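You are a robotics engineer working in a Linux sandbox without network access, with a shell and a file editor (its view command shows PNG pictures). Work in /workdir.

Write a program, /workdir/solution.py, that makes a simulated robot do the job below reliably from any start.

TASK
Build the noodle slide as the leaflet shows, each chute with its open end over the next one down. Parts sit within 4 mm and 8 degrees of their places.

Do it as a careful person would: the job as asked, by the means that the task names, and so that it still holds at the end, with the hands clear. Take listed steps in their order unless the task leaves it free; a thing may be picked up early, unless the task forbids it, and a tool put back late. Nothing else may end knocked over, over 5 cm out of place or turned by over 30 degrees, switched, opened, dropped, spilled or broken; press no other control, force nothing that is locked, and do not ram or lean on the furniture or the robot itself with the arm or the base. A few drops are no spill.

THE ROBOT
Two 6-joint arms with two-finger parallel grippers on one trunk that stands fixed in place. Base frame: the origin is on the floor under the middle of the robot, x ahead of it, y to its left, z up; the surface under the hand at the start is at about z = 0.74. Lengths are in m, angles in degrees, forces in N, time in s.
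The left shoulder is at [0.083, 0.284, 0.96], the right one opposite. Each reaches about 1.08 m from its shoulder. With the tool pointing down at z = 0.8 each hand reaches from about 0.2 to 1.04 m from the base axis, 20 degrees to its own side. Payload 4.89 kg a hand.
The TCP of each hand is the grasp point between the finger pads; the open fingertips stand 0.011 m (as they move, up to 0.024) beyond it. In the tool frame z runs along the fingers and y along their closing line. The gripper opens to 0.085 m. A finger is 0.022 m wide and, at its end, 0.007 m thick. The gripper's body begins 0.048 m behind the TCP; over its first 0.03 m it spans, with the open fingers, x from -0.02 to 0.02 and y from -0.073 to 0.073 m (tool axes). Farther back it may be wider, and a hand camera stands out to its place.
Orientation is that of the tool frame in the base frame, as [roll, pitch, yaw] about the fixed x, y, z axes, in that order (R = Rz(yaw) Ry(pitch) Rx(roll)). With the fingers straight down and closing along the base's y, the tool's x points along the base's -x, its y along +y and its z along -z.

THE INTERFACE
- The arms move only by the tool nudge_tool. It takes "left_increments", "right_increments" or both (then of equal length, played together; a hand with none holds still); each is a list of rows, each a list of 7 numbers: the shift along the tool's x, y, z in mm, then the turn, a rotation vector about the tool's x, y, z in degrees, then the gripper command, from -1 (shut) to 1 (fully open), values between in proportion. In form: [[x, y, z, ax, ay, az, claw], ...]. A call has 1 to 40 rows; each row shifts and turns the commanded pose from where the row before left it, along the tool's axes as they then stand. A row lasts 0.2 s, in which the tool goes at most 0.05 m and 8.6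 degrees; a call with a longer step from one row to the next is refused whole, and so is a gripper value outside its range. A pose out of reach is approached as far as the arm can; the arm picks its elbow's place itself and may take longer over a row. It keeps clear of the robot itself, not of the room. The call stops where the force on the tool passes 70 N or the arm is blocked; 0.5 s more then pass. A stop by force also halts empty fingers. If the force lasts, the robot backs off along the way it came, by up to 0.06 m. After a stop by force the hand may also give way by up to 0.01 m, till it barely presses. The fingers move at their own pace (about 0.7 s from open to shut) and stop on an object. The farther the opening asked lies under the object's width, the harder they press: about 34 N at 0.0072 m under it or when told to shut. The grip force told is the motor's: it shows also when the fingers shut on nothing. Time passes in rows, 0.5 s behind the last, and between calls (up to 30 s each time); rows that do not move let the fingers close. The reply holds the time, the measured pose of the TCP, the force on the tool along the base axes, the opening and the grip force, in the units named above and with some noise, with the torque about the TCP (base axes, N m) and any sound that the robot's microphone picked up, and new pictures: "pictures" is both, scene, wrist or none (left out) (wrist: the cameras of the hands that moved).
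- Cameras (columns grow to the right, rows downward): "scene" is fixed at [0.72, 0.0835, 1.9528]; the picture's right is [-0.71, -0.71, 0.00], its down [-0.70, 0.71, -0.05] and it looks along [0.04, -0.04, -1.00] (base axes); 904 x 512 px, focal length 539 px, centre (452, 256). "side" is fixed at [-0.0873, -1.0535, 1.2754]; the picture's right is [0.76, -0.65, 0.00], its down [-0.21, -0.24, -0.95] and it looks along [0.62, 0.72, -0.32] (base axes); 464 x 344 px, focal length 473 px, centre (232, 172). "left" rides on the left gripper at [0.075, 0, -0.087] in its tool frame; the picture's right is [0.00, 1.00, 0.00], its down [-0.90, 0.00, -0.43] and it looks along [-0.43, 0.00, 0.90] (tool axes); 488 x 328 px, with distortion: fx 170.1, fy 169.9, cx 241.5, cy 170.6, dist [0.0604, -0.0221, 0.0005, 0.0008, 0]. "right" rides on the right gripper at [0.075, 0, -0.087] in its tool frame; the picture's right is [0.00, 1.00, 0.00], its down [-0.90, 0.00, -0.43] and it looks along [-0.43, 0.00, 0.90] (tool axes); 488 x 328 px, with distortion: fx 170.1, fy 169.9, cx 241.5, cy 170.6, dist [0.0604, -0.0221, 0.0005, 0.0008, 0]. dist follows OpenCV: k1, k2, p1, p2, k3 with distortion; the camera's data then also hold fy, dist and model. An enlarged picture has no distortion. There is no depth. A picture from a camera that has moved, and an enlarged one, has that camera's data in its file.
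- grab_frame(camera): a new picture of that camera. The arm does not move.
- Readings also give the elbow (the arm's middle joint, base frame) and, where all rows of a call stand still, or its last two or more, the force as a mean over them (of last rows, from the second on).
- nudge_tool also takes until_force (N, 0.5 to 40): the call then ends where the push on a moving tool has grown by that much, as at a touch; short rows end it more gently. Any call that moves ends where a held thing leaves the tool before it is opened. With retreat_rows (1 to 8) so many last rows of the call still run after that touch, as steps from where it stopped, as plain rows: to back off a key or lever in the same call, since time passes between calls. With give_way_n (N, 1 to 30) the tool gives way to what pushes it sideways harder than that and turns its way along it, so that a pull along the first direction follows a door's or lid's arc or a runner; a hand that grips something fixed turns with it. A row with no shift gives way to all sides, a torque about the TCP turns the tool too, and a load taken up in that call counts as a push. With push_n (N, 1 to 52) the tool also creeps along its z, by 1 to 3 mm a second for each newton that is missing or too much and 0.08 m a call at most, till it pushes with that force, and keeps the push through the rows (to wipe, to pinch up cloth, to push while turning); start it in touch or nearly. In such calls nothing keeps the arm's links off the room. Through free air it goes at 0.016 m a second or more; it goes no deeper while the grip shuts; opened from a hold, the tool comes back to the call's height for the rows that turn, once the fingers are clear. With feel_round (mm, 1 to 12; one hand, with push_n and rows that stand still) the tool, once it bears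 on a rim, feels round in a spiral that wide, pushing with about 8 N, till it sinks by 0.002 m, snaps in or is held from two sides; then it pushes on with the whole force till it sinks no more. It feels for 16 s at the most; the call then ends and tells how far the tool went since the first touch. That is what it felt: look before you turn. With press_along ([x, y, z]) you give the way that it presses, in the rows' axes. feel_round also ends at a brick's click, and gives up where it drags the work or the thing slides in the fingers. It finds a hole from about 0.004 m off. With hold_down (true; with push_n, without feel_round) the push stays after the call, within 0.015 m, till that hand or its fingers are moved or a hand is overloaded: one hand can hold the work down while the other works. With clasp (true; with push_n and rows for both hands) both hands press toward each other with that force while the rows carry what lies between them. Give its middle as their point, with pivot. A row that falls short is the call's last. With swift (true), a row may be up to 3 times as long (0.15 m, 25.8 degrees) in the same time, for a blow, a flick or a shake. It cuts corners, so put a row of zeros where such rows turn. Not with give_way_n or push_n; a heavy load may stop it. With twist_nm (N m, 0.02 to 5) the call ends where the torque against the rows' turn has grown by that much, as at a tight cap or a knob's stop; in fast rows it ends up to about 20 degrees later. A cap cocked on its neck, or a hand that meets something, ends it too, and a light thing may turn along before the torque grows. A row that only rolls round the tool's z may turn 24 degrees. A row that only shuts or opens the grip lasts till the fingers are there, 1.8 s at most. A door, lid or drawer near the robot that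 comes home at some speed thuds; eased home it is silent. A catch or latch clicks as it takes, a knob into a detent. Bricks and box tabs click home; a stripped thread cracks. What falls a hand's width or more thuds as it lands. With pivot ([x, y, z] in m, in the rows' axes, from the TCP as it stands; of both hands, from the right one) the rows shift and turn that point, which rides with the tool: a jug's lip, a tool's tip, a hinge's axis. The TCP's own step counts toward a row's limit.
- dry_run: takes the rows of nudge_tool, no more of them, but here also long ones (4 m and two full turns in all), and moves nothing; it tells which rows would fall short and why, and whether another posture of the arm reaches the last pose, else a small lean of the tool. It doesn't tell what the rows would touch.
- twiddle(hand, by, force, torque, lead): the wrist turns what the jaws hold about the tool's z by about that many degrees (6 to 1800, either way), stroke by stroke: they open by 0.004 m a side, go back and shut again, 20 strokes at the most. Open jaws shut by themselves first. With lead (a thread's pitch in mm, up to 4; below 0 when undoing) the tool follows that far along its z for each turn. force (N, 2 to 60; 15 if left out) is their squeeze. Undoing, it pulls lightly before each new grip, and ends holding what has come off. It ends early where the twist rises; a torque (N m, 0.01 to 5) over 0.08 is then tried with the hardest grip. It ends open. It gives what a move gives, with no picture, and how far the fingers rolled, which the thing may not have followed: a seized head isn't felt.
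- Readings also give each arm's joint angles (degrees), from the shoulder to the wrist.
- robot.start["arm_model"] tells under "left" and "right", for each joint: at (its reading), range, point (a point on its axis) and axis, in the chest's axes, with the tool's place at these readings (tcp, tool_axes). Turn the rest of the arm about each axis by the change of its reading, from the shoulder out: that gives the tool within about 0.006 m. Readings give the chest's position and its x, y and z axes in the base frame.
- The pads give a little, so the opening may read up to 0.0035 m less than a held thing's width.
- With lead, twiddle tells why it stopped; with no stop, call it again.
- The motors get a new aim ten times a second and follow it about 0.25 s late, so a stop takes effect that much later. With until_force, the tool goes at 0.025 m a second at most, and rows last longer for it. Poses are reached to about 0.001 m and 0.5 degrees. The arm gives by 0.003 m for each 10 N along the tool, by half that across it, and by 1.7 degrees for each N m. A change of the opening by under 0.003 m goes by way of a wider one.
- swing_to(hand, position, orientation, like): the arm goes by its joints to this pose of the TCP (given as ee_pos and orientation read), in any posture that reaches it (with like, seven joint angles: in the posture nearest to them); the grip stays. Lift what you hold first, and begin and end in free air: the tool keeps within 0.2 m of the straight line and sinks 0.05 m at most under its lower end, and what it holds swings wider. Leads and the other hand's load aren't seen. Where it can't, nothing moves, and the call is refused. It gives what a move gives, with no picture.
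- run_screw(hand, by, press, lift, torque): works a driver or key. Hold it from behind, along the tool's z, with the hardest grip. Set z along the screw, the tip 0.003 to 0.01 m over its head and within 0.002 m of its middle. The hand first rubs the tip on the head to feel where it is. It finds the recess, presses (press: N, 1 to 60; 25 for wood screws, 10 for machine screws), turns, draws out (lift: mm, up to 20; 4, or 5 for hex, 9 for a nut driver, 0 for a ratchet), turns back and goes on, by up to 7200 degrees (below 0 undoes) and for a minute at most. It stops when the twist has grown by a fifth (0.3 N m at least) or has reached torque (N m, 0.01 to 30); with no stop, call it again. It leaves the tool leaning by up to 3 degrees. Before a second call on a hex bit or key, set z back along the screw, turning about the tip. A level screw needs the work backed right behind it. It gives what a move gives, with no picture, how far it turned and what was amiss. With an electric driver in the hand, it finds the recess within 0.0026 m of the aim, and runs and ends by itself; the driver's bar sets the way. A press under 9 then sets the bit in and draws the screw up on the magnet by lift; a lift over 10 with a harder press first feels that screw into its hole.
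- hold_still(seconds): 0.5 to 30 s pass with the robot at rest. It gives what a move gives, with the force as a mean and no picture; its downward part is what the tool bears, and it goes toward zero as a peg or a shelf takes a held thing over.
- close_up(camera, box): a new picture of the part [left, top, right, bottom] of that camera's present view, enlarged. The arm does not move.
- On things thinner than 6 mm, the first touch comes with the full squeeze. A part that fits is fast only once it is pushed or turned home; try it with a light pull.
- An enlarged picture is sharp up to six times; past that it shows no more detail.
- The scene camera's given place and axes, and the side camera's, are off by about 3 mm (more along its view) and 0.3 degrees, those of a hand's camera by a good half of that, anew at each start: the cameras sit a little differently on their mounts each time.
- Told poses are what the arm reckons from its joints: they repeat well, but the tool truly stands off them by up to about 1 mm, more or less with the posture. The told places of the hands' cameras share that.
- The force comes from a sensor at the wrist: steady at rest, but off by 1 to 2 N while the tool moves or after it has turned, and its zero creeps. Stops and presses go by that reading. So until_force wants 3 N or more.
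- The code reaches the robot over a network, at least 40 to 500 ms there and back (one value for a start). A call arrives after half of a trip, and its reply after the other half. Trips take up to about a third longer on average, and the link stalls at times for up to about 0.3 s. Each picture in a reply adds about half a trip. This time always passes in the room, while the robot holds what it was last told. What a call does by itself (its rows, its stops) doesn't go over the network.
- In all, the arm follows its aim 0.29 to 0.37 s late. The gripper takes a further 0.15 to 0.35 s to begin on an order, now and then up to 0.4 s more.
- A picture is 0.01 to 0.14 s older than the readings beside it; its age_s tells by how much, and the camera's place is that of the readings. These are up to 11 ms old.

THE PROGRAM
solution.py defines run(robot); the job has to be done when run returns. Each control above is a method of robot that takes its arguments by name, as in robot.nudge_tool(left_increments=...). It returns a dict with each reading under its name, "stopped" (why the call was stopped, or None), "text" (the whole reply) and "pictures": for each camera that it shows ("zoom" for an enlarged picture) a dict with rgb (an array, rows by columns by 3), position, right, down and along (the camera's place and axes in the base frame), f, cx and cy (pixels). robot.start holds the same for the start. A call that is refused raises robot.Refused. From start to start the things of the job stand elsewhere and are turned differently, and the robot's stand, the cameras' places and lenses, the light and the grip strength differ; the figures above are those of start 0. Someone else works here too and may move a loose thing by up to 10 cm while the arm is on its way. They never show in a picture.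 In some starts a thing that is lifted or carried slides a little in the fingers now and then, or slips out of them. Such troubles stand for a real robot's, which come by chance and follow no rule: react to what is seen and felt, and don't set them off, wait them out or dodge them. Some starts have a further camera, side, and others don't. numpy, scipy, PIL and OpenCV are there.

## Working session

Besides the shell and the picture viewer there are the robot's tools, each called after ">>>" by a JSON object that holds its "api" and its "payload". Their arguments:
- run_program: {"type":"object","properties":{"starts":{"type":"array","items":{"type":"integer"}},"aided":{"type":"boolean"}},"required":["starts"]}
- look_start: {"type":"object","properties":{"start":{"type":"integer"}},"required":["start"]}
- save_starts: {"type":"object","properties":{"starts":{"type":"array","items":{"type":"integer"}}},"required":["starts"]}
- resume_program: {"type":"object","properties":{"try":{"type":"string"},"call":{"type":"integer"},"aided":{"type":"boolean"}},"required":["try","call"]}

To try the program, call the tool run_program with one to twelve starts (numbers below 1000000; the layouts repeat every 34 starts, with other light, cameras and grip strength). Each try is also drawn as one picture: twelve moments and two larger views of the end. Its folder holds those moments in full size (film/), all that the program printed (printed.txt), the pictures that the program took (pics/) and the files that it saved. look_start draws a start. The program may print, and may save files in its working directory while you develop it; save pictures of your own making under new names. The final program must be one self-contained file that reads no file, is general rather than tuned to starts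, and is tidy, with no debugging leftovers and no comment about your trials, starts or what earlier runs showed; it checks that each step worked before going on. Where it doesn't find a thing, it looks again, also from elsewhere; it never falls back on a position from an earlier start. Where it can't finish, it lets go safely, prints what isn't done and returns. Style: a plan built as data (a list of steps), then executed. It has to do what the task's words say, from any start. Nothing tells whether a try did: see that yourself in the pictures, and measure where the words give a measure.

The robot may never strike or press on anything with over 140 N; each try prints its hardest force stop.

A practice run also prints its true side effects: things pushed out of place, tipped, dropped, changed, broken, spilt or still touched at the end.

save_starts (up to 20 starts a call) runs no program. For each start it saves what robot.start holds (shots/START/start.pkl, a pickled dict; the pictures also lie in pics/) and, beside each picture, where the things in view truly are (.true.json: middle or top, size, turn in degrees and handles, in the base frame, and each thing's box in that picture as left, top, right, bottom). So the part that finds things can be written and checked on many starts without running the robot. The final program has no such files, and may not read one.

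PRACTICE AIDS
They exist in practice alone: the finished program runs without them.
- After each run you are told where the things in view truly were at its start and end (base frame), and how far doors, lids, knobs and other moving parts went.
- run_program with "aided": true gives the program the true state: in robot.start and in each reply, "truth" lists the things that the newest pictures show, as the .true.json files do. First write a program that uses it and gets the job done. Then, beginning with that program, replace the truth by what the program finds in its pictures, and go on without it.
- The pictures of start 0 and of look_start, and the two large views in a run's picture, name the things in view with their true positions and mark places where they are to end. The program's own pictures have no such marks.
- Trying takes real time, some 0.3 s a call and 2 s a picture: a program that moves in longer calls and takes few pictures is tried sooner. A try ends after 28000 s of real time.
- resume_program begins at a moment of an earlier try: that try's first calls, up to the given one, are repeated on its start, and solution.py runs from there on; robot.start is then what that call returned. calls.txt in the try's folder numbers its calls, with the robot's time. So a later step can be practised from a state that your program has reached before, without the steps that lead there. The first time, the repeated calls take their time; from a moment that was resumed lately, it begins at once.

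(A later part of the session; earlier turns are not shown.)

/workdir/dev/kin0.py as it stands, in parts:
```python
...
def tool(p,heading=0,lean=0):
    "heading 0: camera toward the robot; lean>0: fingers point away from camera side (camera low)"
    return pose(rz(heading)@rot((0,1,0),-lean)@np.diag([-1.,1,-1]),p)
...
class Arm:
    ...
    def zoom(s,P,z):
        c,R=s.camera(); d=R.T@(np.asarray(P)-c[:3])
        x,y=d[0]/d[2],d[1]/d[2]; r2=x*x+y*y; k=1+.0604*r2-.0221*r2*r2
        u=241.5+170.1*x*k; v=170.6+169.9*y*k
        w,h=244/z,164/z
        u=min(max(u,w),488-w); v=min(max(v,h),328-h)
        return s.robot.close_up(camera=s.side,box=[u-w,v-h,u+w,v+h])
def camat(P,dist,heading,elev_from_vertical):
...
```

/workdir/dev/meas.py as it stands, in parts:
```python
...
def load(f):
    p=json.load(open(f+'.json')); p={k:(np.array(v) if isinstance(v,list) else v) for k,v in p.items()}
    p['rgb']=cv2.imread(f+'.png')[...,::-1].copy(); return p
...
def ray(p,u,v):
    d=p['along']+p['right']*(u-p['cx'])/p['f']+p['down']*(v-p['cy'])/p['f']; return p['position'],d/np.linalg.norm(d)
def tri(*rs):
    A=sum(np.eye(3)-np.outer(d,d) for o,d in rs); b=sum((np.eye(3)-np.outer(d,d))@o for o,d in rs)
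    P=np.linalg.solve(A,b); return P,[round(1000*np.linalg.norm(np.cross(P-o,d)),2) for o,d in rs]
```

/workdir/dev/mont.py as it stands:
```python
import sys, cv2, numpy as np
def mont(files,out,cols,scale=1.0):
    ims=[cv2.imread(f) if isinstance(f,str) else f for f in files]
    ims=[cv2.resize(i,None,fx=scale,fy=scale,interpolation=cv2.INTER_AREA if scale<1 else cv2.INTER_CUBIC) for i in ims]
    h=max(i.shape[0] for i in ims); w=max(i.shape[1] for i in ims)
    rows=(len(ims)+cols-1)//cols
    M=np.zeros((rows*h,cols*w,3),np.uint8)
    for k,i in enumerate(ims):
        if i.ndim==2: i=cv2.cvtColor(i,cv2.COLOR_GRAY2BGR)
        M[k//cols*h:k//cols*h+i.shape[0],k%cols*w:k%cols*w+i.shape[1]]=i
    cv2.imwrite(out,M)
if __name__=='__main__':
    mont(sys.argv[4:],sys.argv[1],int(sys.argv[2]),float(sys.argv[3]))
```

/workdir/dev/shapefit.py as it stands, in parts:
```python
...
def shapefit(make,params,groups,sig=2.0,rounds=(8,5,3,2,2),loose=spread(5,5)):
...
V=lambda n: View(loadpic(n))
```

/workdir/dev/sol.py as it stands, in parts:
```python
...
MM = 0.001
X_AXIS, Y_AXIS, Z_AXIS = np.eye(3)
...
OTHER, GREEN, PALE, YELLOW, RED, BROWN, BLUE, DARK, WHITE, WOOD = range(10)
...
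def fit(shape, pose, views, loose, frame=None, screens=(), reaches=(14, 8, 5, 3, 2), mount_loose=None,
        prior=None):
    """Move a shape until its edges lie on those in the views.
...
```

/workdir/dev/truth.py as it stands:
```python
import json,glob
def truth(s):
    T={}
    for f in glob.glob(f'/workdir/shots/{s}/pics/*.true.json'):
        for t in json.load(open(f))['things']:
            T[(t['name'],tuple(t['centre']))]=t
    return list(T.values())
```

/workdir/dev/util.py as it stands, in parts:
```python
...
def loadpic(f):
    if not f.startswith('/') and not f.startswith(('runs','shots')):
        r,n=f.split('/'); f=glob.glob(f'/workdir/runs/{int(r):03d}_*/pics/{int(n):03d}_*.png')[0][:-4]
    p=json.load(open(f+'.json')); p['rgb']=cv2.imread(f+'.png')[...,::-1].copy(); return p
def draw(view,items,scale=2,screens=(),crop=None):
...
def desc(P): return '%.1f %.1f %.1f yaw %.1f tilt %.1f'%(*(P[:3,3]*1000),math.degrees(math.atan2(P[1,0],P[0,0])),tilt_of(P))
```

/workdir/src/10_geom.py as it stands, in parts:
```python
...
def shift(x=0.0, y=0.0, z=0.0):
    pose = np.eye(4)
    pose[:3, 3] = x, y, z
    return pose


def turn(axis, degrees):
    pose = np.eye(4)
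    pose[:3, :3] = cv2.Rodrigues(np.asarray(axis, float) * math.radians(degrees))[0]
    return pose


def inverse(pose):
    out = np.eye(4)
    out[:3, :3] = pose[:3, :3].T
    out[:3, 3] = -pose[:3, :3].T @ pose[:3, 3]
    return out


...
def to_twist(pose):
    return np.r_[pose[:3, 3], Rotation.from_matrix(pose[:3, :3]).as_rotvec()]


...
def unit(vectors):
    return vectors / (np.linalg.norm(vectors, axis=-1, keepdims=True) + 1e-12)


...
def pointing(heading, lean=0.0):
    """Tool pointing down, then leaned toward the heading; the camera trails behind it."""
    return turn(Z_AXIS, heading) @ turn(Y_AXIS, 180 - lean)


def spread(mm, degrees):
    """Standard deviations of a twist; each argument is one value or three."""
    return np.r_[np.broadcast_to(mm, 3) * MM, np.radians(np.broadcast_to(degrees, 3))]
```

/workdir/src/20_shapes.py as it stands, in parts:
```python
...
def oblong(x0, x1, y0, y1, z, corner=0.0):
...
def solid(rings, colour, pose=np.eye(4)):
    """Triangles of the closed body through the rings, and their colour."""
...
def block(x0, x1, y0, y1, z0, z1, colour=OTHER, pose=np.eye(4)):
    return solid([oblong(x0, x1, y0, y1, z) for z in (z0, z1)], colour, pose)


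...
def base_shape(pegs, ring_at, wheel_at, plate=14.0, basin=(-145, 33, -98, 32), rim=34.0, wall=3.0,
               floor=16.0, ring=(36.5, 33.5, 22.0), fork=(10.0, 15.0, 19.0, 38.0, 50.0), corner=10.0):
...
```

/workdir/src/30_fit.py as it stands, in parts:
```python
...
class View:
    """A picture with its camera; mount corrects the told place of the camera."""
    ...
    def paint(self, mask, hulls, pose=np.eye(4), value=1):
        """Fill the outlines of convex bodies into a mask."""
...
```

View /workdir/dev/m.png

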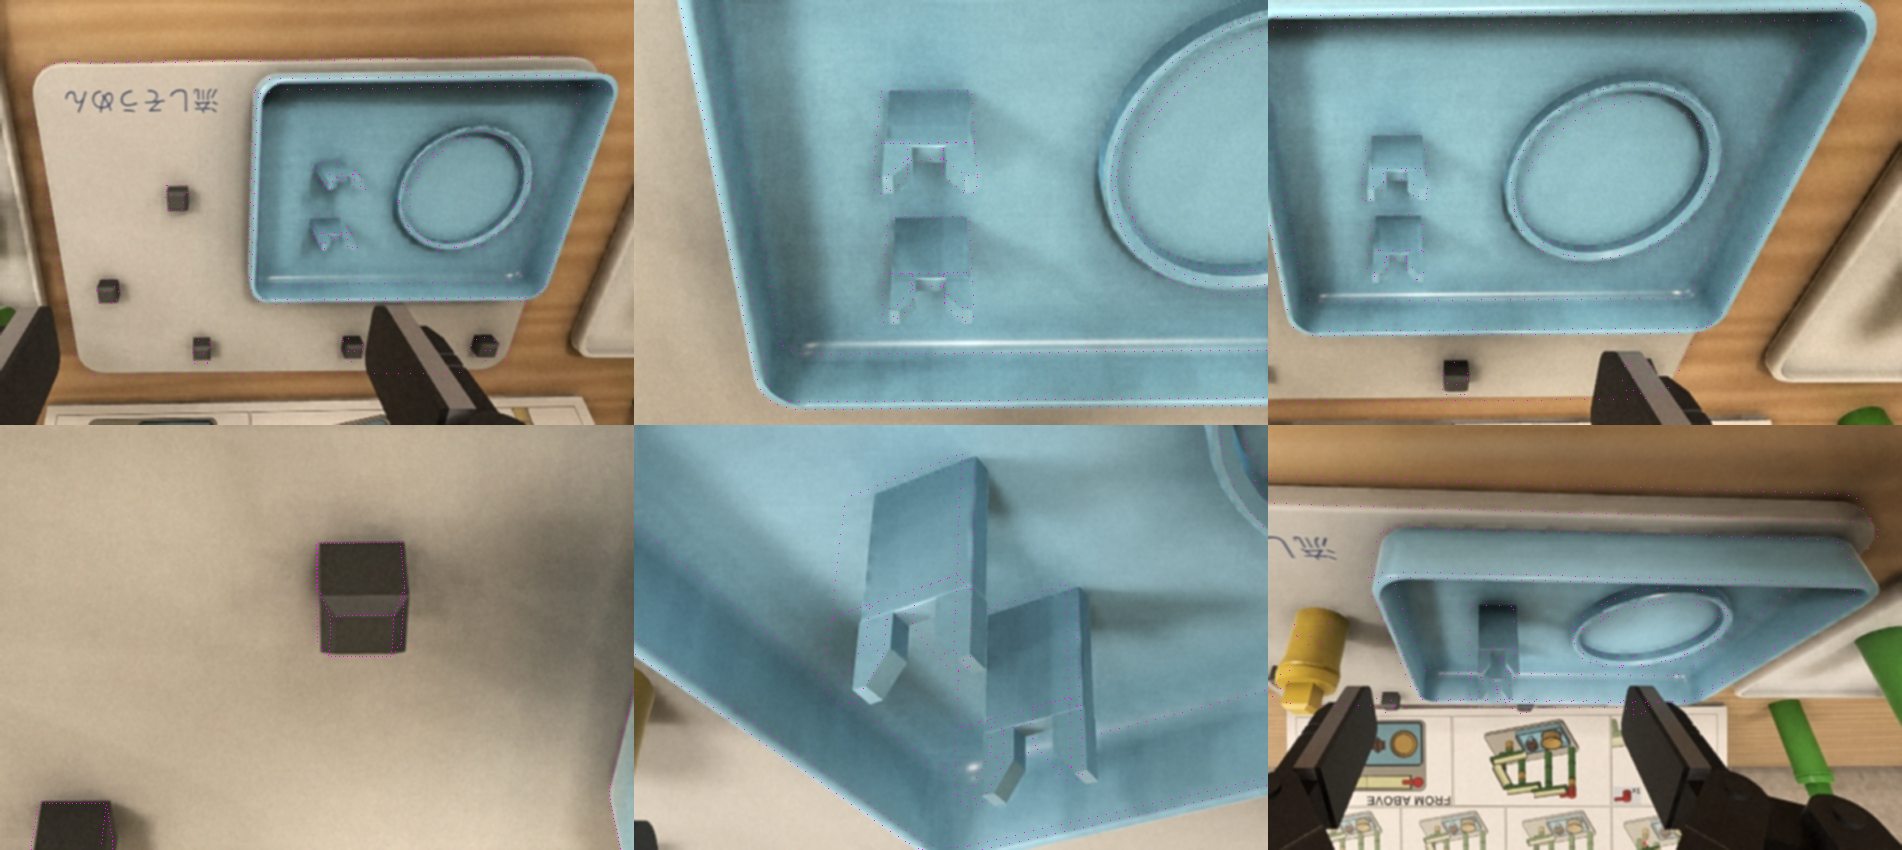

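```bash
cd /workdir; cat > src/40_arm.py <<'E'

# ---------------------------------------------------------------- the robot's own geometry

def finger_tip(opening):
    """How far the fingertips stand beyond the TCP."""
    return (math.sqrt(57 ** 2 - (opening / MM / 2 - 5.7) ** 2) - 32.5) * MM


class Gripper:
    """Fingers, palm and camera in the tool frame, as six-sided bodies."""
    made = {}

    @classmethod
    def at(cls, opening):
        key = round(opening / MM)
        if key not in cls.made:
            cls.made[key] = cls(key)
        return cls.made[key]

    def __init__(self, opening):
        y, z = opening / 2, finger_tip(opening * MM) / MM
        elbow = -68 - 0.3 * max(opening - 26, 0)
        finger = [(11, [(y, z), (y + 7, z), (y + 7, z - 37), (y, z - 37)]),
                  (8, [(y + 7, z - 6), (y + 13, z - 6), (y + 14, z - 37), (y + 7, z - 37)]),
                  (18, [(y + 1, z - 36), (y + 15, z - 36), (20, -80), (6, -74)]),
                  (14, [(y + 13, z - 32), (y + 33, z - 42), (73, elbow), (38, -88)])]
        bodies = [solid([[(x, side * b, c) for b, c in section] for x in (-half, half)], DARK)
                  for half, section in finger for side in (-1, 1)]
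        bodies += [solid([oblong(-15, 15, -24, 24, -47), oblong(-28, 28, -43, 43, -82)], DARK),
                   block(-30, 30, -43, 43, -100, -82), block(-58, -30, -18, 18, -122, -81),
                   solid([oblong(66, 98, -15, 15, -83), oblong(30, 98, -15, 15, -122)], DARK)]
        self.faces = np.concatenate([faces for faces, _ in bodies[:-1]])
        self.hulls = [np.unique(faces.reshape(-1, 3), axis=0) for faces, _ in bodies]
        self.corners = np.concatenate(self.hulls)
        planes = []
        for (faces, _), hull in zip(bodies, self.hulls):
            normals = unit(np.cross(faces[:, 1] - faces[:, 0], faces[:, 2] - faces[:, 0]))
            normals = np.resize(np.unique(normals.round(4), axis=0), (6, 3))
            planes.append(np.c_[normals, -(hull @ normals.T).max(0)])
        self.planes = np.array(planes).transpose(2, 1, 0).reshape(4, -1).astype(np.float32)

    def distances(self, points):
        """Least distance of any of the points from each body."""
        heights = points.astype(np.float32) @ self.planes[:3] + self.planes[3]
        return heights.reshape(len(points), 6, -1).max(1).min(0, initial=1.0)


class Linkage:
    """Closed-form kinematics of one arm with its elbow up and its wrist outward."""

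    def __init__(self, start, side):
        model = start['arm_model'][side]
        points, across = np.array(model['point']), np.array(model['axis'][1])
        flat = points - np.outer((points - points[0]) @ across, across)
        self.sign = 1 if side == 'left' else -1
        self.root = np.array(start['chest position']) + points[0]
        self.upper, self.fore, self.link = np.linalg.norm(flat[[3, 4, 5]] - flat[[1, 3, 4]], axis=1)
        self.offset = (points[5] - points[0]) @ across
        self.length = (np.array(model['tcp']) - points[5]) @ model['tool_axes'][2]
        self.limits = np.array(model['range'])[[0, 1, 3, 4, 5, 6]] + (4, -4)
        self.limits[2, 0], self.limits[4] = 12, (25, 155)

    def solve(self, poses):
        """Joint angles (degrees) for tool poses, and whether each is within reach."""
        x_tool, z_tool = poses[..., :3, 0], poses[..., :3, 2]
        wrist = poses[..., :3, 3] - self.length * z_tool - self.root
        radial = np.sqrt(np.maximum(wrist[..., 0] ** 2 + wrist[..., 1] ** 2 - self.offset ** 2, 1e-6))
        pan = np.arctan2(wrist[..., 1], wrist[..., 0]) - np.arctan2(self.offset, radial)
        out = np.stack([np.cos(pan), np.sin(pan), 0 * pan], -1)
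        across = np.cross(Z_AXIS, out)
        link = unit(np.cross(z_tool, across))
        rise = np.arctan2(link[..., 2], (link * out).sum(-1))
        x, z = radial - self.link * np.cos(rise), wrist[..., 2] - self.link * np.sin(rise)
        elbow = np.arccos(np.clip((x * x + z * z - self.upper ** 2 - self.fore ** 2)
                                  / (2 * self.upper * self.fore), -1, 1))
        lift = np.arctan2(x, z) - np.arctan2(self.fore * np.sin(elbow), self.upper + self.fore * np.cos(elbow))
        sway = np.arcsin(np.clip((z_tool * across).sum(-1), -1, 1))
        roll = np.arctan2((np.cross(link, x_tool) * z_tool).sum(-1), -(link * x_tool).sum(-1))
        joints = np.degrees(np.stack([-self.sign * pan, lift, elbow, lift + elbow + rise,
                                      math.pi / 2 + self.sign * sway, self.sign * roll], -1))
        return joints, ((joints >= self.limits[:, 0]) & (joints <= self.limits[:, 1])).all(-1)

    def place(self, joints):
        """Tool pose and the chain of points from shoulder to gripper for joint angles."""
        pan, lift, elbow, pitch, sway, roll = np.radians(joints)
        out = np.array([math.cos(pan), -self.sign * math.sin(pan), 0])
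        across = np.array([-out[1], out[0], 0])
        upper, fore, link = (out * math.sin(a) + Z_AXIS * math.cos(a)
                             for a in (lift, lift + elbow, lift + elbow - pitch + math.pi / 2))
        down = Z_AXIS * -(link @ out) + out * link[2]
        z_tool = down * math.sin(sway) - self.sign * across * math.cos(sway)
        side = across * math.sin(sway) + self.sign * down * math.cos(sway)
        x_tool = -link * math.cos(roll) - self.sign * side * math.sin(roll)
        y_tool = side * math.cos(roll) - self.sign * link * math.sin(roll)
        chain = np.cumsum([self.root + self.offset * across, self.upper * upper, -self.offset * across,
                           self.fore * fore, self.offset * across, self.link * link,
                           (self.length - 0.11) * z_tool], axis=0)
        pose = np.eye(4)
        pose[:3] = np.array([x_tool, y_tool, z_tool, chain[5] + self.length * z_tool]).T
        return pose, chain

E
cat >> dev/util.py <<'E'
MOUNT=np.eye(4); MOUNT[:3]=np.array([[0,1,0],[-.9023,0,-.4311],[-.4311,0,.9023],[.075,0,-.087]]).T
def handview(n,w=0.085,mount=np.eye(4)):
    v=View(loadpic(n),mount); v.tool=v.told@inverse(MOUNT); v.w=w
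    v.paint(v.blind,Gripper.at(w).hulls[:-1],v.tool); v.blind=cv2.dilate(v.blind,np.ones((3,3),'u1'),iterations=int(v.f*0.003/0.1))
    return v
E
cat > dev/t.py <<'E'
from shapefit import *
import pickle
st=pickle.load(open('shots/0/start.pkl','rb'))
for side in ('left','right'):
    K=Linkage(st,side); T=shift(.8,.1,.9)@pointing(40,30)@turn(X_AXIS,10); q,ok=K.solve(T); print(q,ok,np.abs(K.place(q)[0]-T).max())
pegs=[(-132,81),(-40,81),(65,81),(125,31),(77,-33)]
def mk(**k):
    return base_shape([(k[f'x{i}'],k[f'y{i}']) for i in range(5)],(k['rx'],k['ry']),(k['wx'],k['wy']),basin=(k['b0'],k['b1'],k['b2'],k['b3']),rim=k['rim'],wall=k['wall'],floor=k['floor'],ring=(k['r0'],k['r1'],k['r2']),fork=tuple(k[f'f{i}'] for i in range(5)),corner=k['corner'])
par={**{f'x{i}':p[0] for i,p in enumerate(pegs)},**{f'y{i}':p[1] for i,p in enumerate(pegs)},**dict(rx=-92,ry=-33,wx=-12,wy=-33,b0=-145,b1=33,b2=-98,b3=32,rim=34,wall=3,floor=16,r0=36.5,r1=33.5,r2=21,f0=10,f1=15,f2=19,f3=38,f4=50,corner=10)}
S=mk(**par)
B=at(0.879,-0.062,0.74,-89.3)
vs=[handview(n) for n in ('4/7','4/9','4/10','4/12')]+[handview(n) for n in ('4/5','4/8','4/11')]
P=fit(S,B,vs,spread((3,3,0.2),(0.1,0.1,2)),mount_loose=spread(2,0.2)); print(desc(P),to_twist(vs[0].mount)*[1000,1000,1000,57,57,57])
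sc=[V('2/6')]; fit(S,P,sc,spread(0.01,0.01),mount_loose=spread(4,0.3))
B2=at(0.882,-0.063,0.74,-92)
v2=[handview(n) for n in ('7/118','7/120','7/121','7/123')]
P2=fit(S,B2,v2,spread((3,3,0.2),(0.1,0.1,2)),mount_loose=spread(2,0.2),reaches=(25,14,8,5,3,2)); print(desc(P2),to_twist(v2[0].mount)*[1000,1000,1000,57,57,57])
out=shapefit(mk,par,[(P,vs+sc,spread((3,3,0.2),(0.1,0.1,2))),(P2,v2,spread((3,3,0.2),(0.1,0.1,2)))],rounds=(5,3,3,2,2))
ims=[]
for v,S,P in out[:4]+out[8:10]:
    im=draw(v,[(S,P)],scale=1.3); im[cv2.resize(v.blind,im.shape[1::-1])>0,0]=160; ims.append(im)
mont(ims,'dev/m.png',3)
E
time python3 dev/t.py
```

```text
[ 19.65984202  51.76963941  55.55234223 132.3713913  109.70940081
  52.55413444] True 2.7755575615628914e-16
[ 27.55516935  63.80160401  32.26241801 127.34946363  93.63816914
 -10.77804345] True 2.220446049250313e-16
876.5 -60.9 740.1 yaw -89.4 tilt 0.1 [ 0.72072449 -2.73540484 -2.67990741 -0.16297189 -0.03879135  0.03731635]
880.7 -63.3 740.0 yaw -92.0 tilt 0.1 [-1.98888157 -1.56479976  1.97945066 -0.02446609 -0.28641436  0.08487365]
x0=-132.25(0.24) x1=-40.16(0.18) x2=65.32(0.17) x3=125.70(0.11) x4=77.64(0.10) y0=80.68(0.29) y1=80.75(0.29) y2=80.66(0.28) y3=31.95(0.19) y4=-32.82(0.13) rx=-91.52(0.11) ry=-32.91(0.10) wx=-12.12(0.10) wy=-33.02(0.10) b0=-146.14(0.11) b1=34.25(0.10) b2=-98.35(0.07) b3=31.54(0.10) rim=35.40(0.07) wall=2.47(0.03) floor=16.43(0.09) r0=36.56(0.06) r1=34.96(0.06) r2=20.01(0.14) f0=9.21(0.03) f1=15.11(0.05) f2=18.88(0.06) f3=39.21(0.09) f4=51.50(0.11) corner=11.59(0.18)
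    876.4 -60.5 739.6 yaw -89.5 tilt 0.3
    882.7 -62.9 738.0 yaw -91.8 tilt 0.3
real	0m10.077s
user	0m11.997s
sys	0m0.192s
```

View /workdir/dev/m.png

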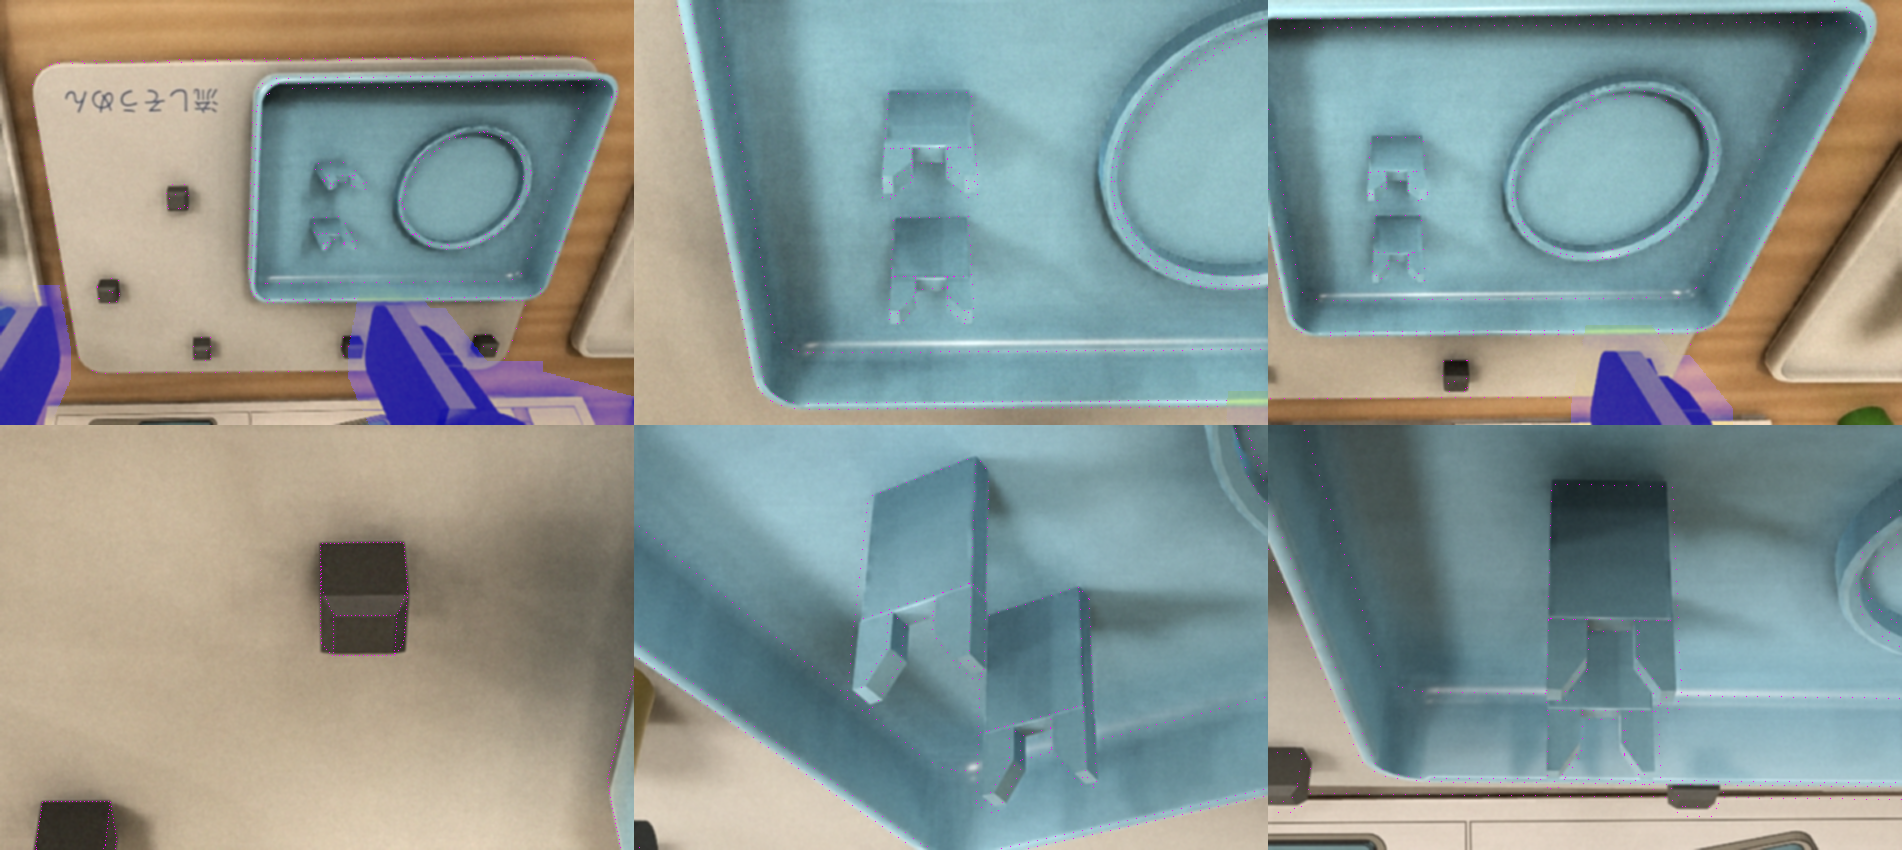

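```bash
cd /workdir; cat > dev/t.py <<'E'
from meas import *
a=load('runs/002_start0/pics/001_zoom'); b=load('runs/002_start0/pics/010_zoom')
P=[tri(ray(a,*u),ray(b,*v)) for u,v in (((181,329),(123,20)),((398,505),(32,245)),((695,199),(316,341)))]
print(P); TL,BL,BR=[p[0] for p in P]; print(np.linalg.norm(TL-BL),np.linalg.norm(BR-BL),np.degrees(np.arcsin((TL-BL)[2]/np.linalg.norm(TL-BL))))
o,d=ray(b,419,299); print(o+d*(0.74-o[2])/d[2])
E
(cd /workdir; PYTHONPATH=dev python3 dev/t.py)
cat src/10_geom.py src/20_shapes.py src/40_arm.py dev/kin0.py > solution.py; cat >> solution.py <<'E'
import json
def run(robot):
    L=Arm(robot,'left'); R=Arm(robot,'right')
    K={s:Linkage(robot.start,s) for s in ('left','right')}
    T=robot.start['truth']; log=[]
    def go(A,G):
        q0=K[A.side].solve(A.cmd)[0]; q1=K[A.side].solve(G)[0]
        n=int(np.abs(q1-q0).max()/7)+1
        A.go(*[K[A.side].place(q0+(q1-q0)*(i+1)/n)[0] for i in range(n)],still=3)
    park={'left':tool((0.40,0.45,1.0)),'right':tool((0.40,-0.45,1.0))}
    go(L,park['left']); go(R,park['right'])
    robot.grab_frame(camera='scene')
    for u in range(3):
        for v in range(3): robot.close_up(camera='scene',box=[u*301,v*170,u*301+301,v*170+171])
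    def views(A,name,P,size,zmin,heads,d0=0.2):
        for h,el in heads:
            for d in np.arange(d0,0.4,0.01):
                G=camat(P,d,h,el)
                if G[2,3]>zmin and K[A.side].solve(G)[1]:
                    go(A,G); A.zoom(P,min(6,max(1.3,d*328/170/size))); log.append((A.side,name,list(map(float,P)))); break
    B=[t for t in T if 'base' in t['name']][0]
    for A in (L,R):
        s=1 if A is L else -1
        views(A,'base',np.array(B['centre']),0.3,0.87,[(-s*25+h,e) for h,e in ((0,30),(80,45),(150,25),(-80,45),(-150,25),(0,60))])
        for name in (['long post','short post','cup'] if A is L else ['chute','spout','water wheel']):
            C=[t['centre'] for t in T if t['name']==name] if name!='cup' else [[0.93,0.33,0.765]] if abs(B['centre'][0]-0.879)<0.002 else []
            if not C: continue
            P=min(C,key=lambda c:abs(c[0]-0.76)+abs(c[1]-0.3*s)*0.3)
            go(A,tool((0.7,0.2*s,1.0)))
            views(A,name,np.array(P),{'chute':0.16,'short post':0.07}.get(name,0.1),0.86,[(0,20),(70,50),(160,35),(-70,50),(0,60)],0.16)
        go(A,tool((0.7,0.2*s,1.0))); go(A,park[A.side])
    json.dump({'log':log,'truth':T},open('log.json','w'))
E
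```

```text
Traceback (most recent call last):
  File "/workdir/dev/t.py", line 1, in <module>
    from meas import *
  File "/workdir/dev/meas.py", line 1, in <module>
    import json,numpy as np,cv2,sys
ModuleNotFoundError: No module named 'cv2'
```

>>> {"api": "run_program", "payload": {"starts": [0,5,13], "aided": true}}

```text
start 0: the program ran to its end; ended at 158 s after 72 calls; force stops 0; side effects: none; picture: runs/008_start0/film.png
truly, at the start (base frame, m): noodle slide base middle [0.879, -0.062, 0.765], turned -89.0 degrees; short post middle [0.687, 0.016, 0.764], turned -65.0 degrees; chute middle [0.677, -0.461, 0.765], turned 167.0 degrees; long post middle [0.737, 0.246, 0.786], turned -176.0 degrees; chute middle [0.776, -0.316, 0.765], turned -90.0 degrees; long post middle [0.8, 0.475, 0.782], turned -157.0 degrees; short post middle [0.985, 0.468, 0.764], turned -38.0 degrees; chute middle [0.855, -0.316, 0.765], turned -90.0 degrees; long post middle [0.714, 0.176, 0.786], turned -77.0 degrees; long post middle [1.026, 0.231, 0.782], turned 83.0 degrees; chute middle [0.934, -0.316, 0.765], turned -90.0 degrees; long post middle [0.882, 0.189, 0.786], turned -74.0 degrees; long post middle [0.673, 0.105, 0.782], turned 154.0 degrees; short post middle [0.748, 0.362, 0.768], turned 77.0 degrees; spout middle [0.67, -0.05, 0.759], turned 94.0 degrees; water wheel middle [0.905, -0.44, 0.769], turned -90.0 degrees
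truly, at the end (base frame, m): noodle slide base middle [0.879, -0.062, 0.765], turned -89.0 degrees; short post middle [0.687, 0.016, 0.764], turned -65.0 degrees; chute middle [0.677, -0.461, 0.765], turned 167.0 degrees; long post middle [0.737, 0.246, 0.786], turned -176.0 degrees; chute middle [0.776, -0.316, 0.765], turned -90.0 degrees; long post middle [0.8, 0.475, 0.782], turned -157.0 degrees; short post middle [0.985, 0.468, 0.764], turned -38.0 degrees; chute middle [0.855, -0.316, 0.765], turned -90.0 degrees; long post middle [0.714, 0.176, 0.786], turned -77.0 degrees; long post middle [1.026, 0.231, 0.782], turned 83.0 degrees; chute middle [0.934, -0.316, 0.765], turned -90.0 degrees; long post middle [0.882, 0.189, 0.786], turned -74.0 degrees; long post middle [0.673, 0.105, 0.782], turned 154.0 degrees; short post middle [0.748, 0.362, 0.768], turned 77.0 degrees; spout middle [0.67, -0.05, 0.759], turned 94.0 degrees; water wheel middle [0.905, -0.44, 0.769], turned -90.0 degrees

start 5: the program ran to its end; ended at 150 s after 69 calls; force stops 0; side effects: none; picture: runs/008_start5/film.png
truly, at the start (base frame, m): noodle slide base middle [0.85, 0.05, 0.765], turned -88.0 degrees; short post middle [0.647, 0.205, 0.764], turned 35.0 degrees; chute middle [0.697, -0.216, 0.765], turned -90.0 degrees; long post middle [0.815, 0.373, 0.786], turned 13.0 degrees; chute middle [0.776, -0.216, 0.765], turned -90.0 degrees; long post middle [0.621, 0.37, 0.782], turned -101.0 degrees; short post middle [0.669, 0.047, 0.764], turned 113.0 degrees; chute middle [0.992, -0.32, 0.762], turned -91.0 degrees; long post middle [0.724, 0.396, 0.786], turned 112.0 degrees; long post middle [0.914, 0.295, 0.786], turned -146.0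 degrees; chute middle [1.03, -0.221, 0.762], turned 176.0 degrees; long post middle [0.685, 0.567, 0.782], turned 154.0 degrees; long post middle [0.697, 0.317, 0.786], turned 3.0 degrees; short post middle [0.996, 0.298, 0.764], turned -173.0 degrees; spout middle [0.799, -0.363, 0.763], turned -99.0 degrees; water wheel middle [0.905, -0.34, 0.769], turned -90.0 degrees
truly, at the end (base frame, m): noodle slide base middle [0.85, 0.05, 0.765], turned -88.0 degrees; short post middle [0.647, 0.205, 0.764], turned 35.0 degrees; chute middle [0.697, -0.216, 0.765], turned -90.0 degrees; long post middle [0.815, 0.373, 0.786], turned 13.0 degrees; chute middle [0.776, -0.216, 0.765], turned -90.0 degrees; long post middle [0.621, 0.37, 0.782], turned -101.0 degrees; short post middle [0.669, 0.047, 0.764], turned 113.0 degrees; chute middle [0.992, -0.32, 0.762], turned -91.0 degrees; long post middle [0.724, 0.396, 0.786], turned 112.0 degrees; long post middle [0.914, 0.295, 0.786], turned -146.0 degrees; chute middle [1.03, -0.221, 0.762], turned 176.0 degrees; long post middle [0.685, 0.567, 0.782], turned 154.0 degrees; long post middle [0.697, 0.317, 0.786], turned 3.0 degrees; short post middle [0.996, 0.298, 0.764], turned -173.0 degrees; spout middle [0.799, -0.363, 0.763], turned -99.0 degrees; water wheel middle [0.905, -0.34, 0.769], turned -90.0 degrees

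start 13: the program ran to its end; ended at 161 s after 65 calls; force stops 0; side effects: none; picture: runs/008_start13/film.png
truly, at the start (base frame, m): noodle slide base middle [0.817, 0.045, 0.765], turned 180.0 degrees; short post middle [0.818, 0.362, 0.768], turned 126.0 degrees; chute middle [0.723, -0.435, 0.761], turned 24.0 degrees; long post middle [0.628, 0.134, 0.782], turned 132.0 degrees; chute middle [0.776, -0.216, 0.765], turned -90.0 degrees; long post middle [0.701, 0.592, 0.782], turned 10.0 degrees; short post middle [0.917, 0.201, 0.764], turned 68.0 degrees; chute middle [0.855, -0.216, 0.765], turned -90.0 degrees; long post middle [0.794, 0.196, 0.782], turned 98.0 degrees; long post middle [1.022, 0.329, 0.782], turned 50.0 degrees; chute middle [1.013, -0.328, 0.761], turned -100.0 degrees; long post middle [0.9, 0.586, 0.782], turned 108.0 degrees; long post middle [0.653, 0.198, 0.782], turned 142.0 degrees; short post middle [0.957, 0.453, 0.768], turned 33.0 degrees; spout middle [0.794, -0.332, 0.763], turned -96.0 degrees; water wheel middle [0.905, -0.34, 0.769], turned -90.0 degrees
truly, at the end (base frame, m): noodle slide base middle [0.817, 0.045, 0.765], turned 180.0 degrees; short post middle [0.818, 0.362, 0.768], turned 126.0 degrees; chute middle [0.723, -0.435, 0.761], turned 24.0 degrees; long post middle [0.628, 0.134, 0.782], turned 132.0 degrees; chute middle [0.776, -0.216, 0.765], turned -90.0 degrees; long post middle [0.701, 0.592, 0.782], turned 10.0 degrees; short post middle [0.917, 0.201, 0.764], turned 68.0 degrees; chute middle [0.855, -0.216, 0.765], turned -90.0 degrees; long post middle [0.794, 0.196, 0.782], turned 98.0 degrees; long post middle [1.022, 0.329, 0.782], turned 50.0 degrees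; chute middle [1.013, -0.328, 0.761], turned -100.0 degrees; long post middle [0.9, 0.586, 0.782], turned 108.0 degrees; long post middle [0.653, 0.198, 0.782], turned 142.0 degrees; short post middle [0.957, 0.453, 0.768], turned 33.0 degrees; spout middle [0.794, -0.332, 0.763], turned -96.0 degrees; water wheel middle [0.905, -0.34, 0.769], turned -90.0 degrees
```

```bash
cd /workdir; ls runs; ls -l --time-style=full-iso runs/*/film.png | tail -3; ls runs/008*/ ; ls runs/008*/pics/*.png | xargs -n1 basename | tr '\n' ' '
```

```text
002_start0
003_start1
004_start0
005_start0
006_start0
007_start0
008_start0
008_start13
008_start5
-rw-r--r-- 1 agent agent 1700757 1970-01-01 00:00:00.000000000 +0000 runs/008_start0/film.png
-rw-r--r-- 1 agent agent 1745119 1970-01-01 00:00:00.000000000 +0000 runs/008_start13/film.png
-rw-r--r-- 1 agent agent 1635555 1970-01-01 00:00:00.000000000 +0000 runs/008_start5/film.png
runs/008_start0/:
calls.txt
film
film.png
log.json
pics
printed.txt
solution.py

runs/008_start13/:
calls.txt
film
film.png
log.json
pics
printed.txt
solution.py

runs/008_start5/:
calls.txt
film
film.png
log.json
pics
printed.txt
solution.py
000_left.png 000_right.png 000_scene.png 000_side.png 004_scene.png 005_zoom.png 006_zoom.png 007_zoom.png 008_zoom.png 009_zoom.png 010_zoom.png 011_zoom.png 012_zoom.png 013_zoom.png 016_zoom.png 020_zoom.png 022_zoom.png 025_zoom.png 028_zoom.png 030_zoom.png 034_zoom.png 037_zoom.png 039_zoom.png 042_zoom.png 044_zoom.png 048_zoom.png 054_zoom.png 058_zoom.png 060_zoom.png 063_zoom.png 066_zoom.png 068_zoom.png 072_zoom.png 075_zoom.png 077_zoom.png 080_zoom.png 082_zoom.png 086_zoom.png 089_zoom.png 000_left.png 000_right.png 000_scene.png 000_side.png 004_scene.png 005_zoom.png 006_zoom.png 007_zoom.png 008_zoom.png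 009_zoom.png 010_zoom.png 011_zoom.png 012_zoom.png 013_zoom.png 016_zoom.png 020_zoom.png 022_zoom.png 025_zoom.png 027_zoom.png 032_zoom.png 034_zoom.png 037_zoom.png 039_zoom.png 045_zoom.png 049_zoom.png 051_zoom.png 054_zoom.png 057_zoom.png 059_zoom.png 063_zoom.png 066_zoom.png 068_zoom.png 071_zoom.png 073_zoom.png 077_zoom.png 080_zoom.png 000_left.png 000_right.png 000_scene.png 000_side.png 004_scene.png 005_zoom.png 006_zoom.png 007_zoom.png 008_zoom.png 009_zoom.png 010_zoom.png 011_zoom.png 012_zoom.png 013_zoom.png 016_zoom.png 020_zoom.png 022_zoom.png 025_zoom.png 028_zoom.png 030_zoom.png 034_zoom.png 037_zoom.png 039_zoom.png 042_zoom.png 044_zoom.png 050_zoom.png 054_zoom.png 056_zoom.png 059_zoom.png 062_zoom.png 064_zoom.png 068_zoom.png 071_zoom.png 073_zoom.png 076_zoom.png 078_zoom.png 082_zoom.png 085_zoom.png 
```

```bash
cd /workdir; python3 dev/t.py; cat > dev/data.py <<'E'
from shapefit import *
import pickle
pegs=[(-132,81),(-40,81),(65,81),(125,31),(77,-33)]
def mkbase(**k):
    return base_shape([(k[f'x{i}'],k[f'y{i}']) for i in range(5)],(k['rx'],k['ry']),(k['wx'],k['wy']),basin=(k['b0'],k['b1'],k['b2'],k['b3']),rim=k['rim'],wall=k['wall'],floor=k['floor'],ring=(k['r0'],k['r1'],k['r2']),fork=tuple(k[f'f{i}'] for i in range(5)),corner=k['corner'])
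par={**{f'x{i}':p[0] for i,p in enumerate(pegs)},**{f'y{i}':p[1] for i,p in enumerate(pegs)},**dict(rx=-92,ry=-33,wx=-12,wy=-33,b0=-146,b1=34,b2=-98,b3=32,rim=35,wall=2.5,floor=16,r0=36.5,r1=34.5,r2=21,f0=9.2,f1=15,f2=19,f3=38,f4=50,corner=12)}
def dataset(s):
    d=f'runs/008_start{s}'; J=json.load(open(d+'/log.json')); fs=sorted(glob.glob(d+'/pics/*zoom.png'))[9:]
    G={}
    for (side,name,P),f in zip(J['log'],fs): G.setdefault((side,name,tuple(P)),[]).append(f[:-4])
    return G,J['truth']
OFF={'long post':(0,0,.042),'short post':(0,0,.024),'chute':(-.0015,0,.0205),'spout':(.0165,0,.019),'water wheel':(0,0,0),'noodle slide base':(0,0,.025)}
def truepose(t): return at(*t['centre'],t['yaw'])@shift(*-np.array(OFF[t['name']]))
E
cat > dev/t.py <<'E'
from data import *
S=mkbase(**par); groups=[]; M={}
for s in (0,5,13):
    G,T=dataset(s); B=truepose([t for t in T if 'base' in t['name']][0]); print('true',desc(B))
    for (side,name,P),fs in G.items():
        if name!='base': continue
        vs=[handview(f) for f in fs]
        P=fit(S,B,vs,spread((3,3,3),(0.1,0.1,2)),mount_loose=spread(2,0.2)); print(s,side,len(vs),desc(P),np.round(to_twist(vs[0].mount)*[1000,1000,1000,57,57,57],2))
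        print('    per view',[np.round((fit(S,P,[v],spread((3,3,0.01),(0.01,0.01,2)),reaches=(3,2))-P)[:2,3]*1000,1).tolist() for v in vs])
        M[s,side]=vs[0].mount; groups.append((P,vs,spread((3,3,1),(0.1,0.1,2))))
pickle.dump(M,open('dev/mounts.pkl','wb'))
out=shapefit(mkbase,par,groups,rounds=(3,3,2,2))
mont([draw(v,[(S,P)],scale=1.3) for v,S,P in out[:6]],'dev/m.png',3)
E
time python3 dev/t.py
```

```text
[(array([1.16820529, 0.17211787, 1.00476128]), [np.float64(1.4), np.float64(1.4)]), (array([1.01713714, 0.16846338, 0.74604088]), [np.float64(0.89), np.float64(0.89)]), (array([ 1.02754865, -0.24954109,  0.74271442]), [np.float64(2.05), np.float64(2.05)])]
0.29961840400580614 0.4181473499885487 59.71182953918066
[ 1.22457693 -0.24244353  0.74      ]
true 879.0 -62.0 740.0 yaw -89.0 tilt 0.0
0 left 1 879.9 -61.6 740.0 yaw -88.8 tilt 0.1 [-0.31 -0.13 -0.24 -0.12 -0.17 -0.27]
    per view [[-0.3, -0.2]]
0 right 1 877.4 -61.3 739.7 yaw -89.3 tilt 0.1 [-0.57  0.37  0.4   0.08 -0.13 -0.19]
    per view [[-0.0, 0.0]]
true 850.0 50.0 740.0 yaw -88.0 tilt 0.0
5 left 1 851.8 49.8 739.0 yaw -88.1 tilt 0.1 [-0.28 -0.   -0.87 -0.29  0.    0.02]
    per view [[0.1, -0.0]]
5 right 1 850.9 50.3 739.6 yaw -88.0 tilt 0.1 [ 0.04 -0.06 -0.45 -0.19 -0.15 -0.26]
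    per view [[0.0, 0.0]]
true 817.0 45.0 740.0 yaw 180.0 tilt 0.0
13 left 1 816.5 44.7 741.0 yaw -179.7 tilt 0.1 [ 0.2  -0.3   0.34  0.05 -0.28 -0.49]
    per view [[0.0, 0.0]]
13 right 1 817.6 43.8 741.1 yaw 179.9 tilt 0.1 [ 0.58 -0.44  0.26  0.33  0.15  0.23]
    per view [[0.1, 0.0]]
x0=-131.77(0.37) x1=-39.60(0.33) x2=65.62(0.23) x3=125.77(0.21) x4=77.12(0.19) y0=81.00(0.36) y1=80.50(0.27) y2=80.70(0.15) y3=32.32(0.21) y4=-31.98(0.16) rx=-91.43(0.27) ry=-33.50(0.14) wx=-11.82(0.23) wy=-31.99(0.14) b0=-144.95(0.31) b1=33.10(0.19) b2=-98.19(0.07) b3=30.76(0.15) rim=37.59(0.11) wall=1.89(0.06) floor=17.31(0.15) r0=36.07(0.09) r1=35.99(0.08) r2=21.72(0.19) f0=8.75(0.13) f1=15.72(0.14) f2=19.68(0.16) f3=38.48(0.45) f4=51.26(0.32) corner=12.27(0.26)
    879.6 -61.6 739.1 yaw -89.3 tilt 0.1
    877.5 -61.3 738.5 yaw -89.1 tilt 0.1
    851.7 50.2 738.3 yaw -88.2 tilt 0.1
    850.7 50.0 738.8 yaw -87.9 tilt 0.0
    816.1 44.8 740.4 yaw -179.9 tilt 0.3
    817.1 43.3 740.5 yaw 179.7 tilt 0.1
real	0m7.940s
user	0m9.530s
sys	0m0.116s
```

```bash
cd /workdir; python3 -c "
import json
print([l[:2] for l in json.load(open('runs/008_start0/log.json'))['log']])"; cat runs/008_start0/printed.txt | head; python3 dev/mont.py dev/m.png 7 0.55 $(ls runs/008_start0/pics/*zoom.png | tail -25)
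```

```text
[['left', 'base'], ['left', 'long post'], ['left', 'long post'], ['left', 'long post'], ['left', 'long post'], ['left', 'long post'], ['left', 'short post'], ['left', 'short post'], ['left', 'short post'], ['left', 'short post'], ['left', 'short post'], ['left', 'cup'], ['right', 'base'], ['right', 'chute'], ['right', 'chute'], ['right', 'chute'], ['right', 'chute'], ['right', 'chute'], ['right', 'spout'], ['right', 'spout'], ['right', 'spout'], ['right', 'spout'], ['right', 'spout'], ['right', 'water wheel'], ['right', 'water wheel']]
```

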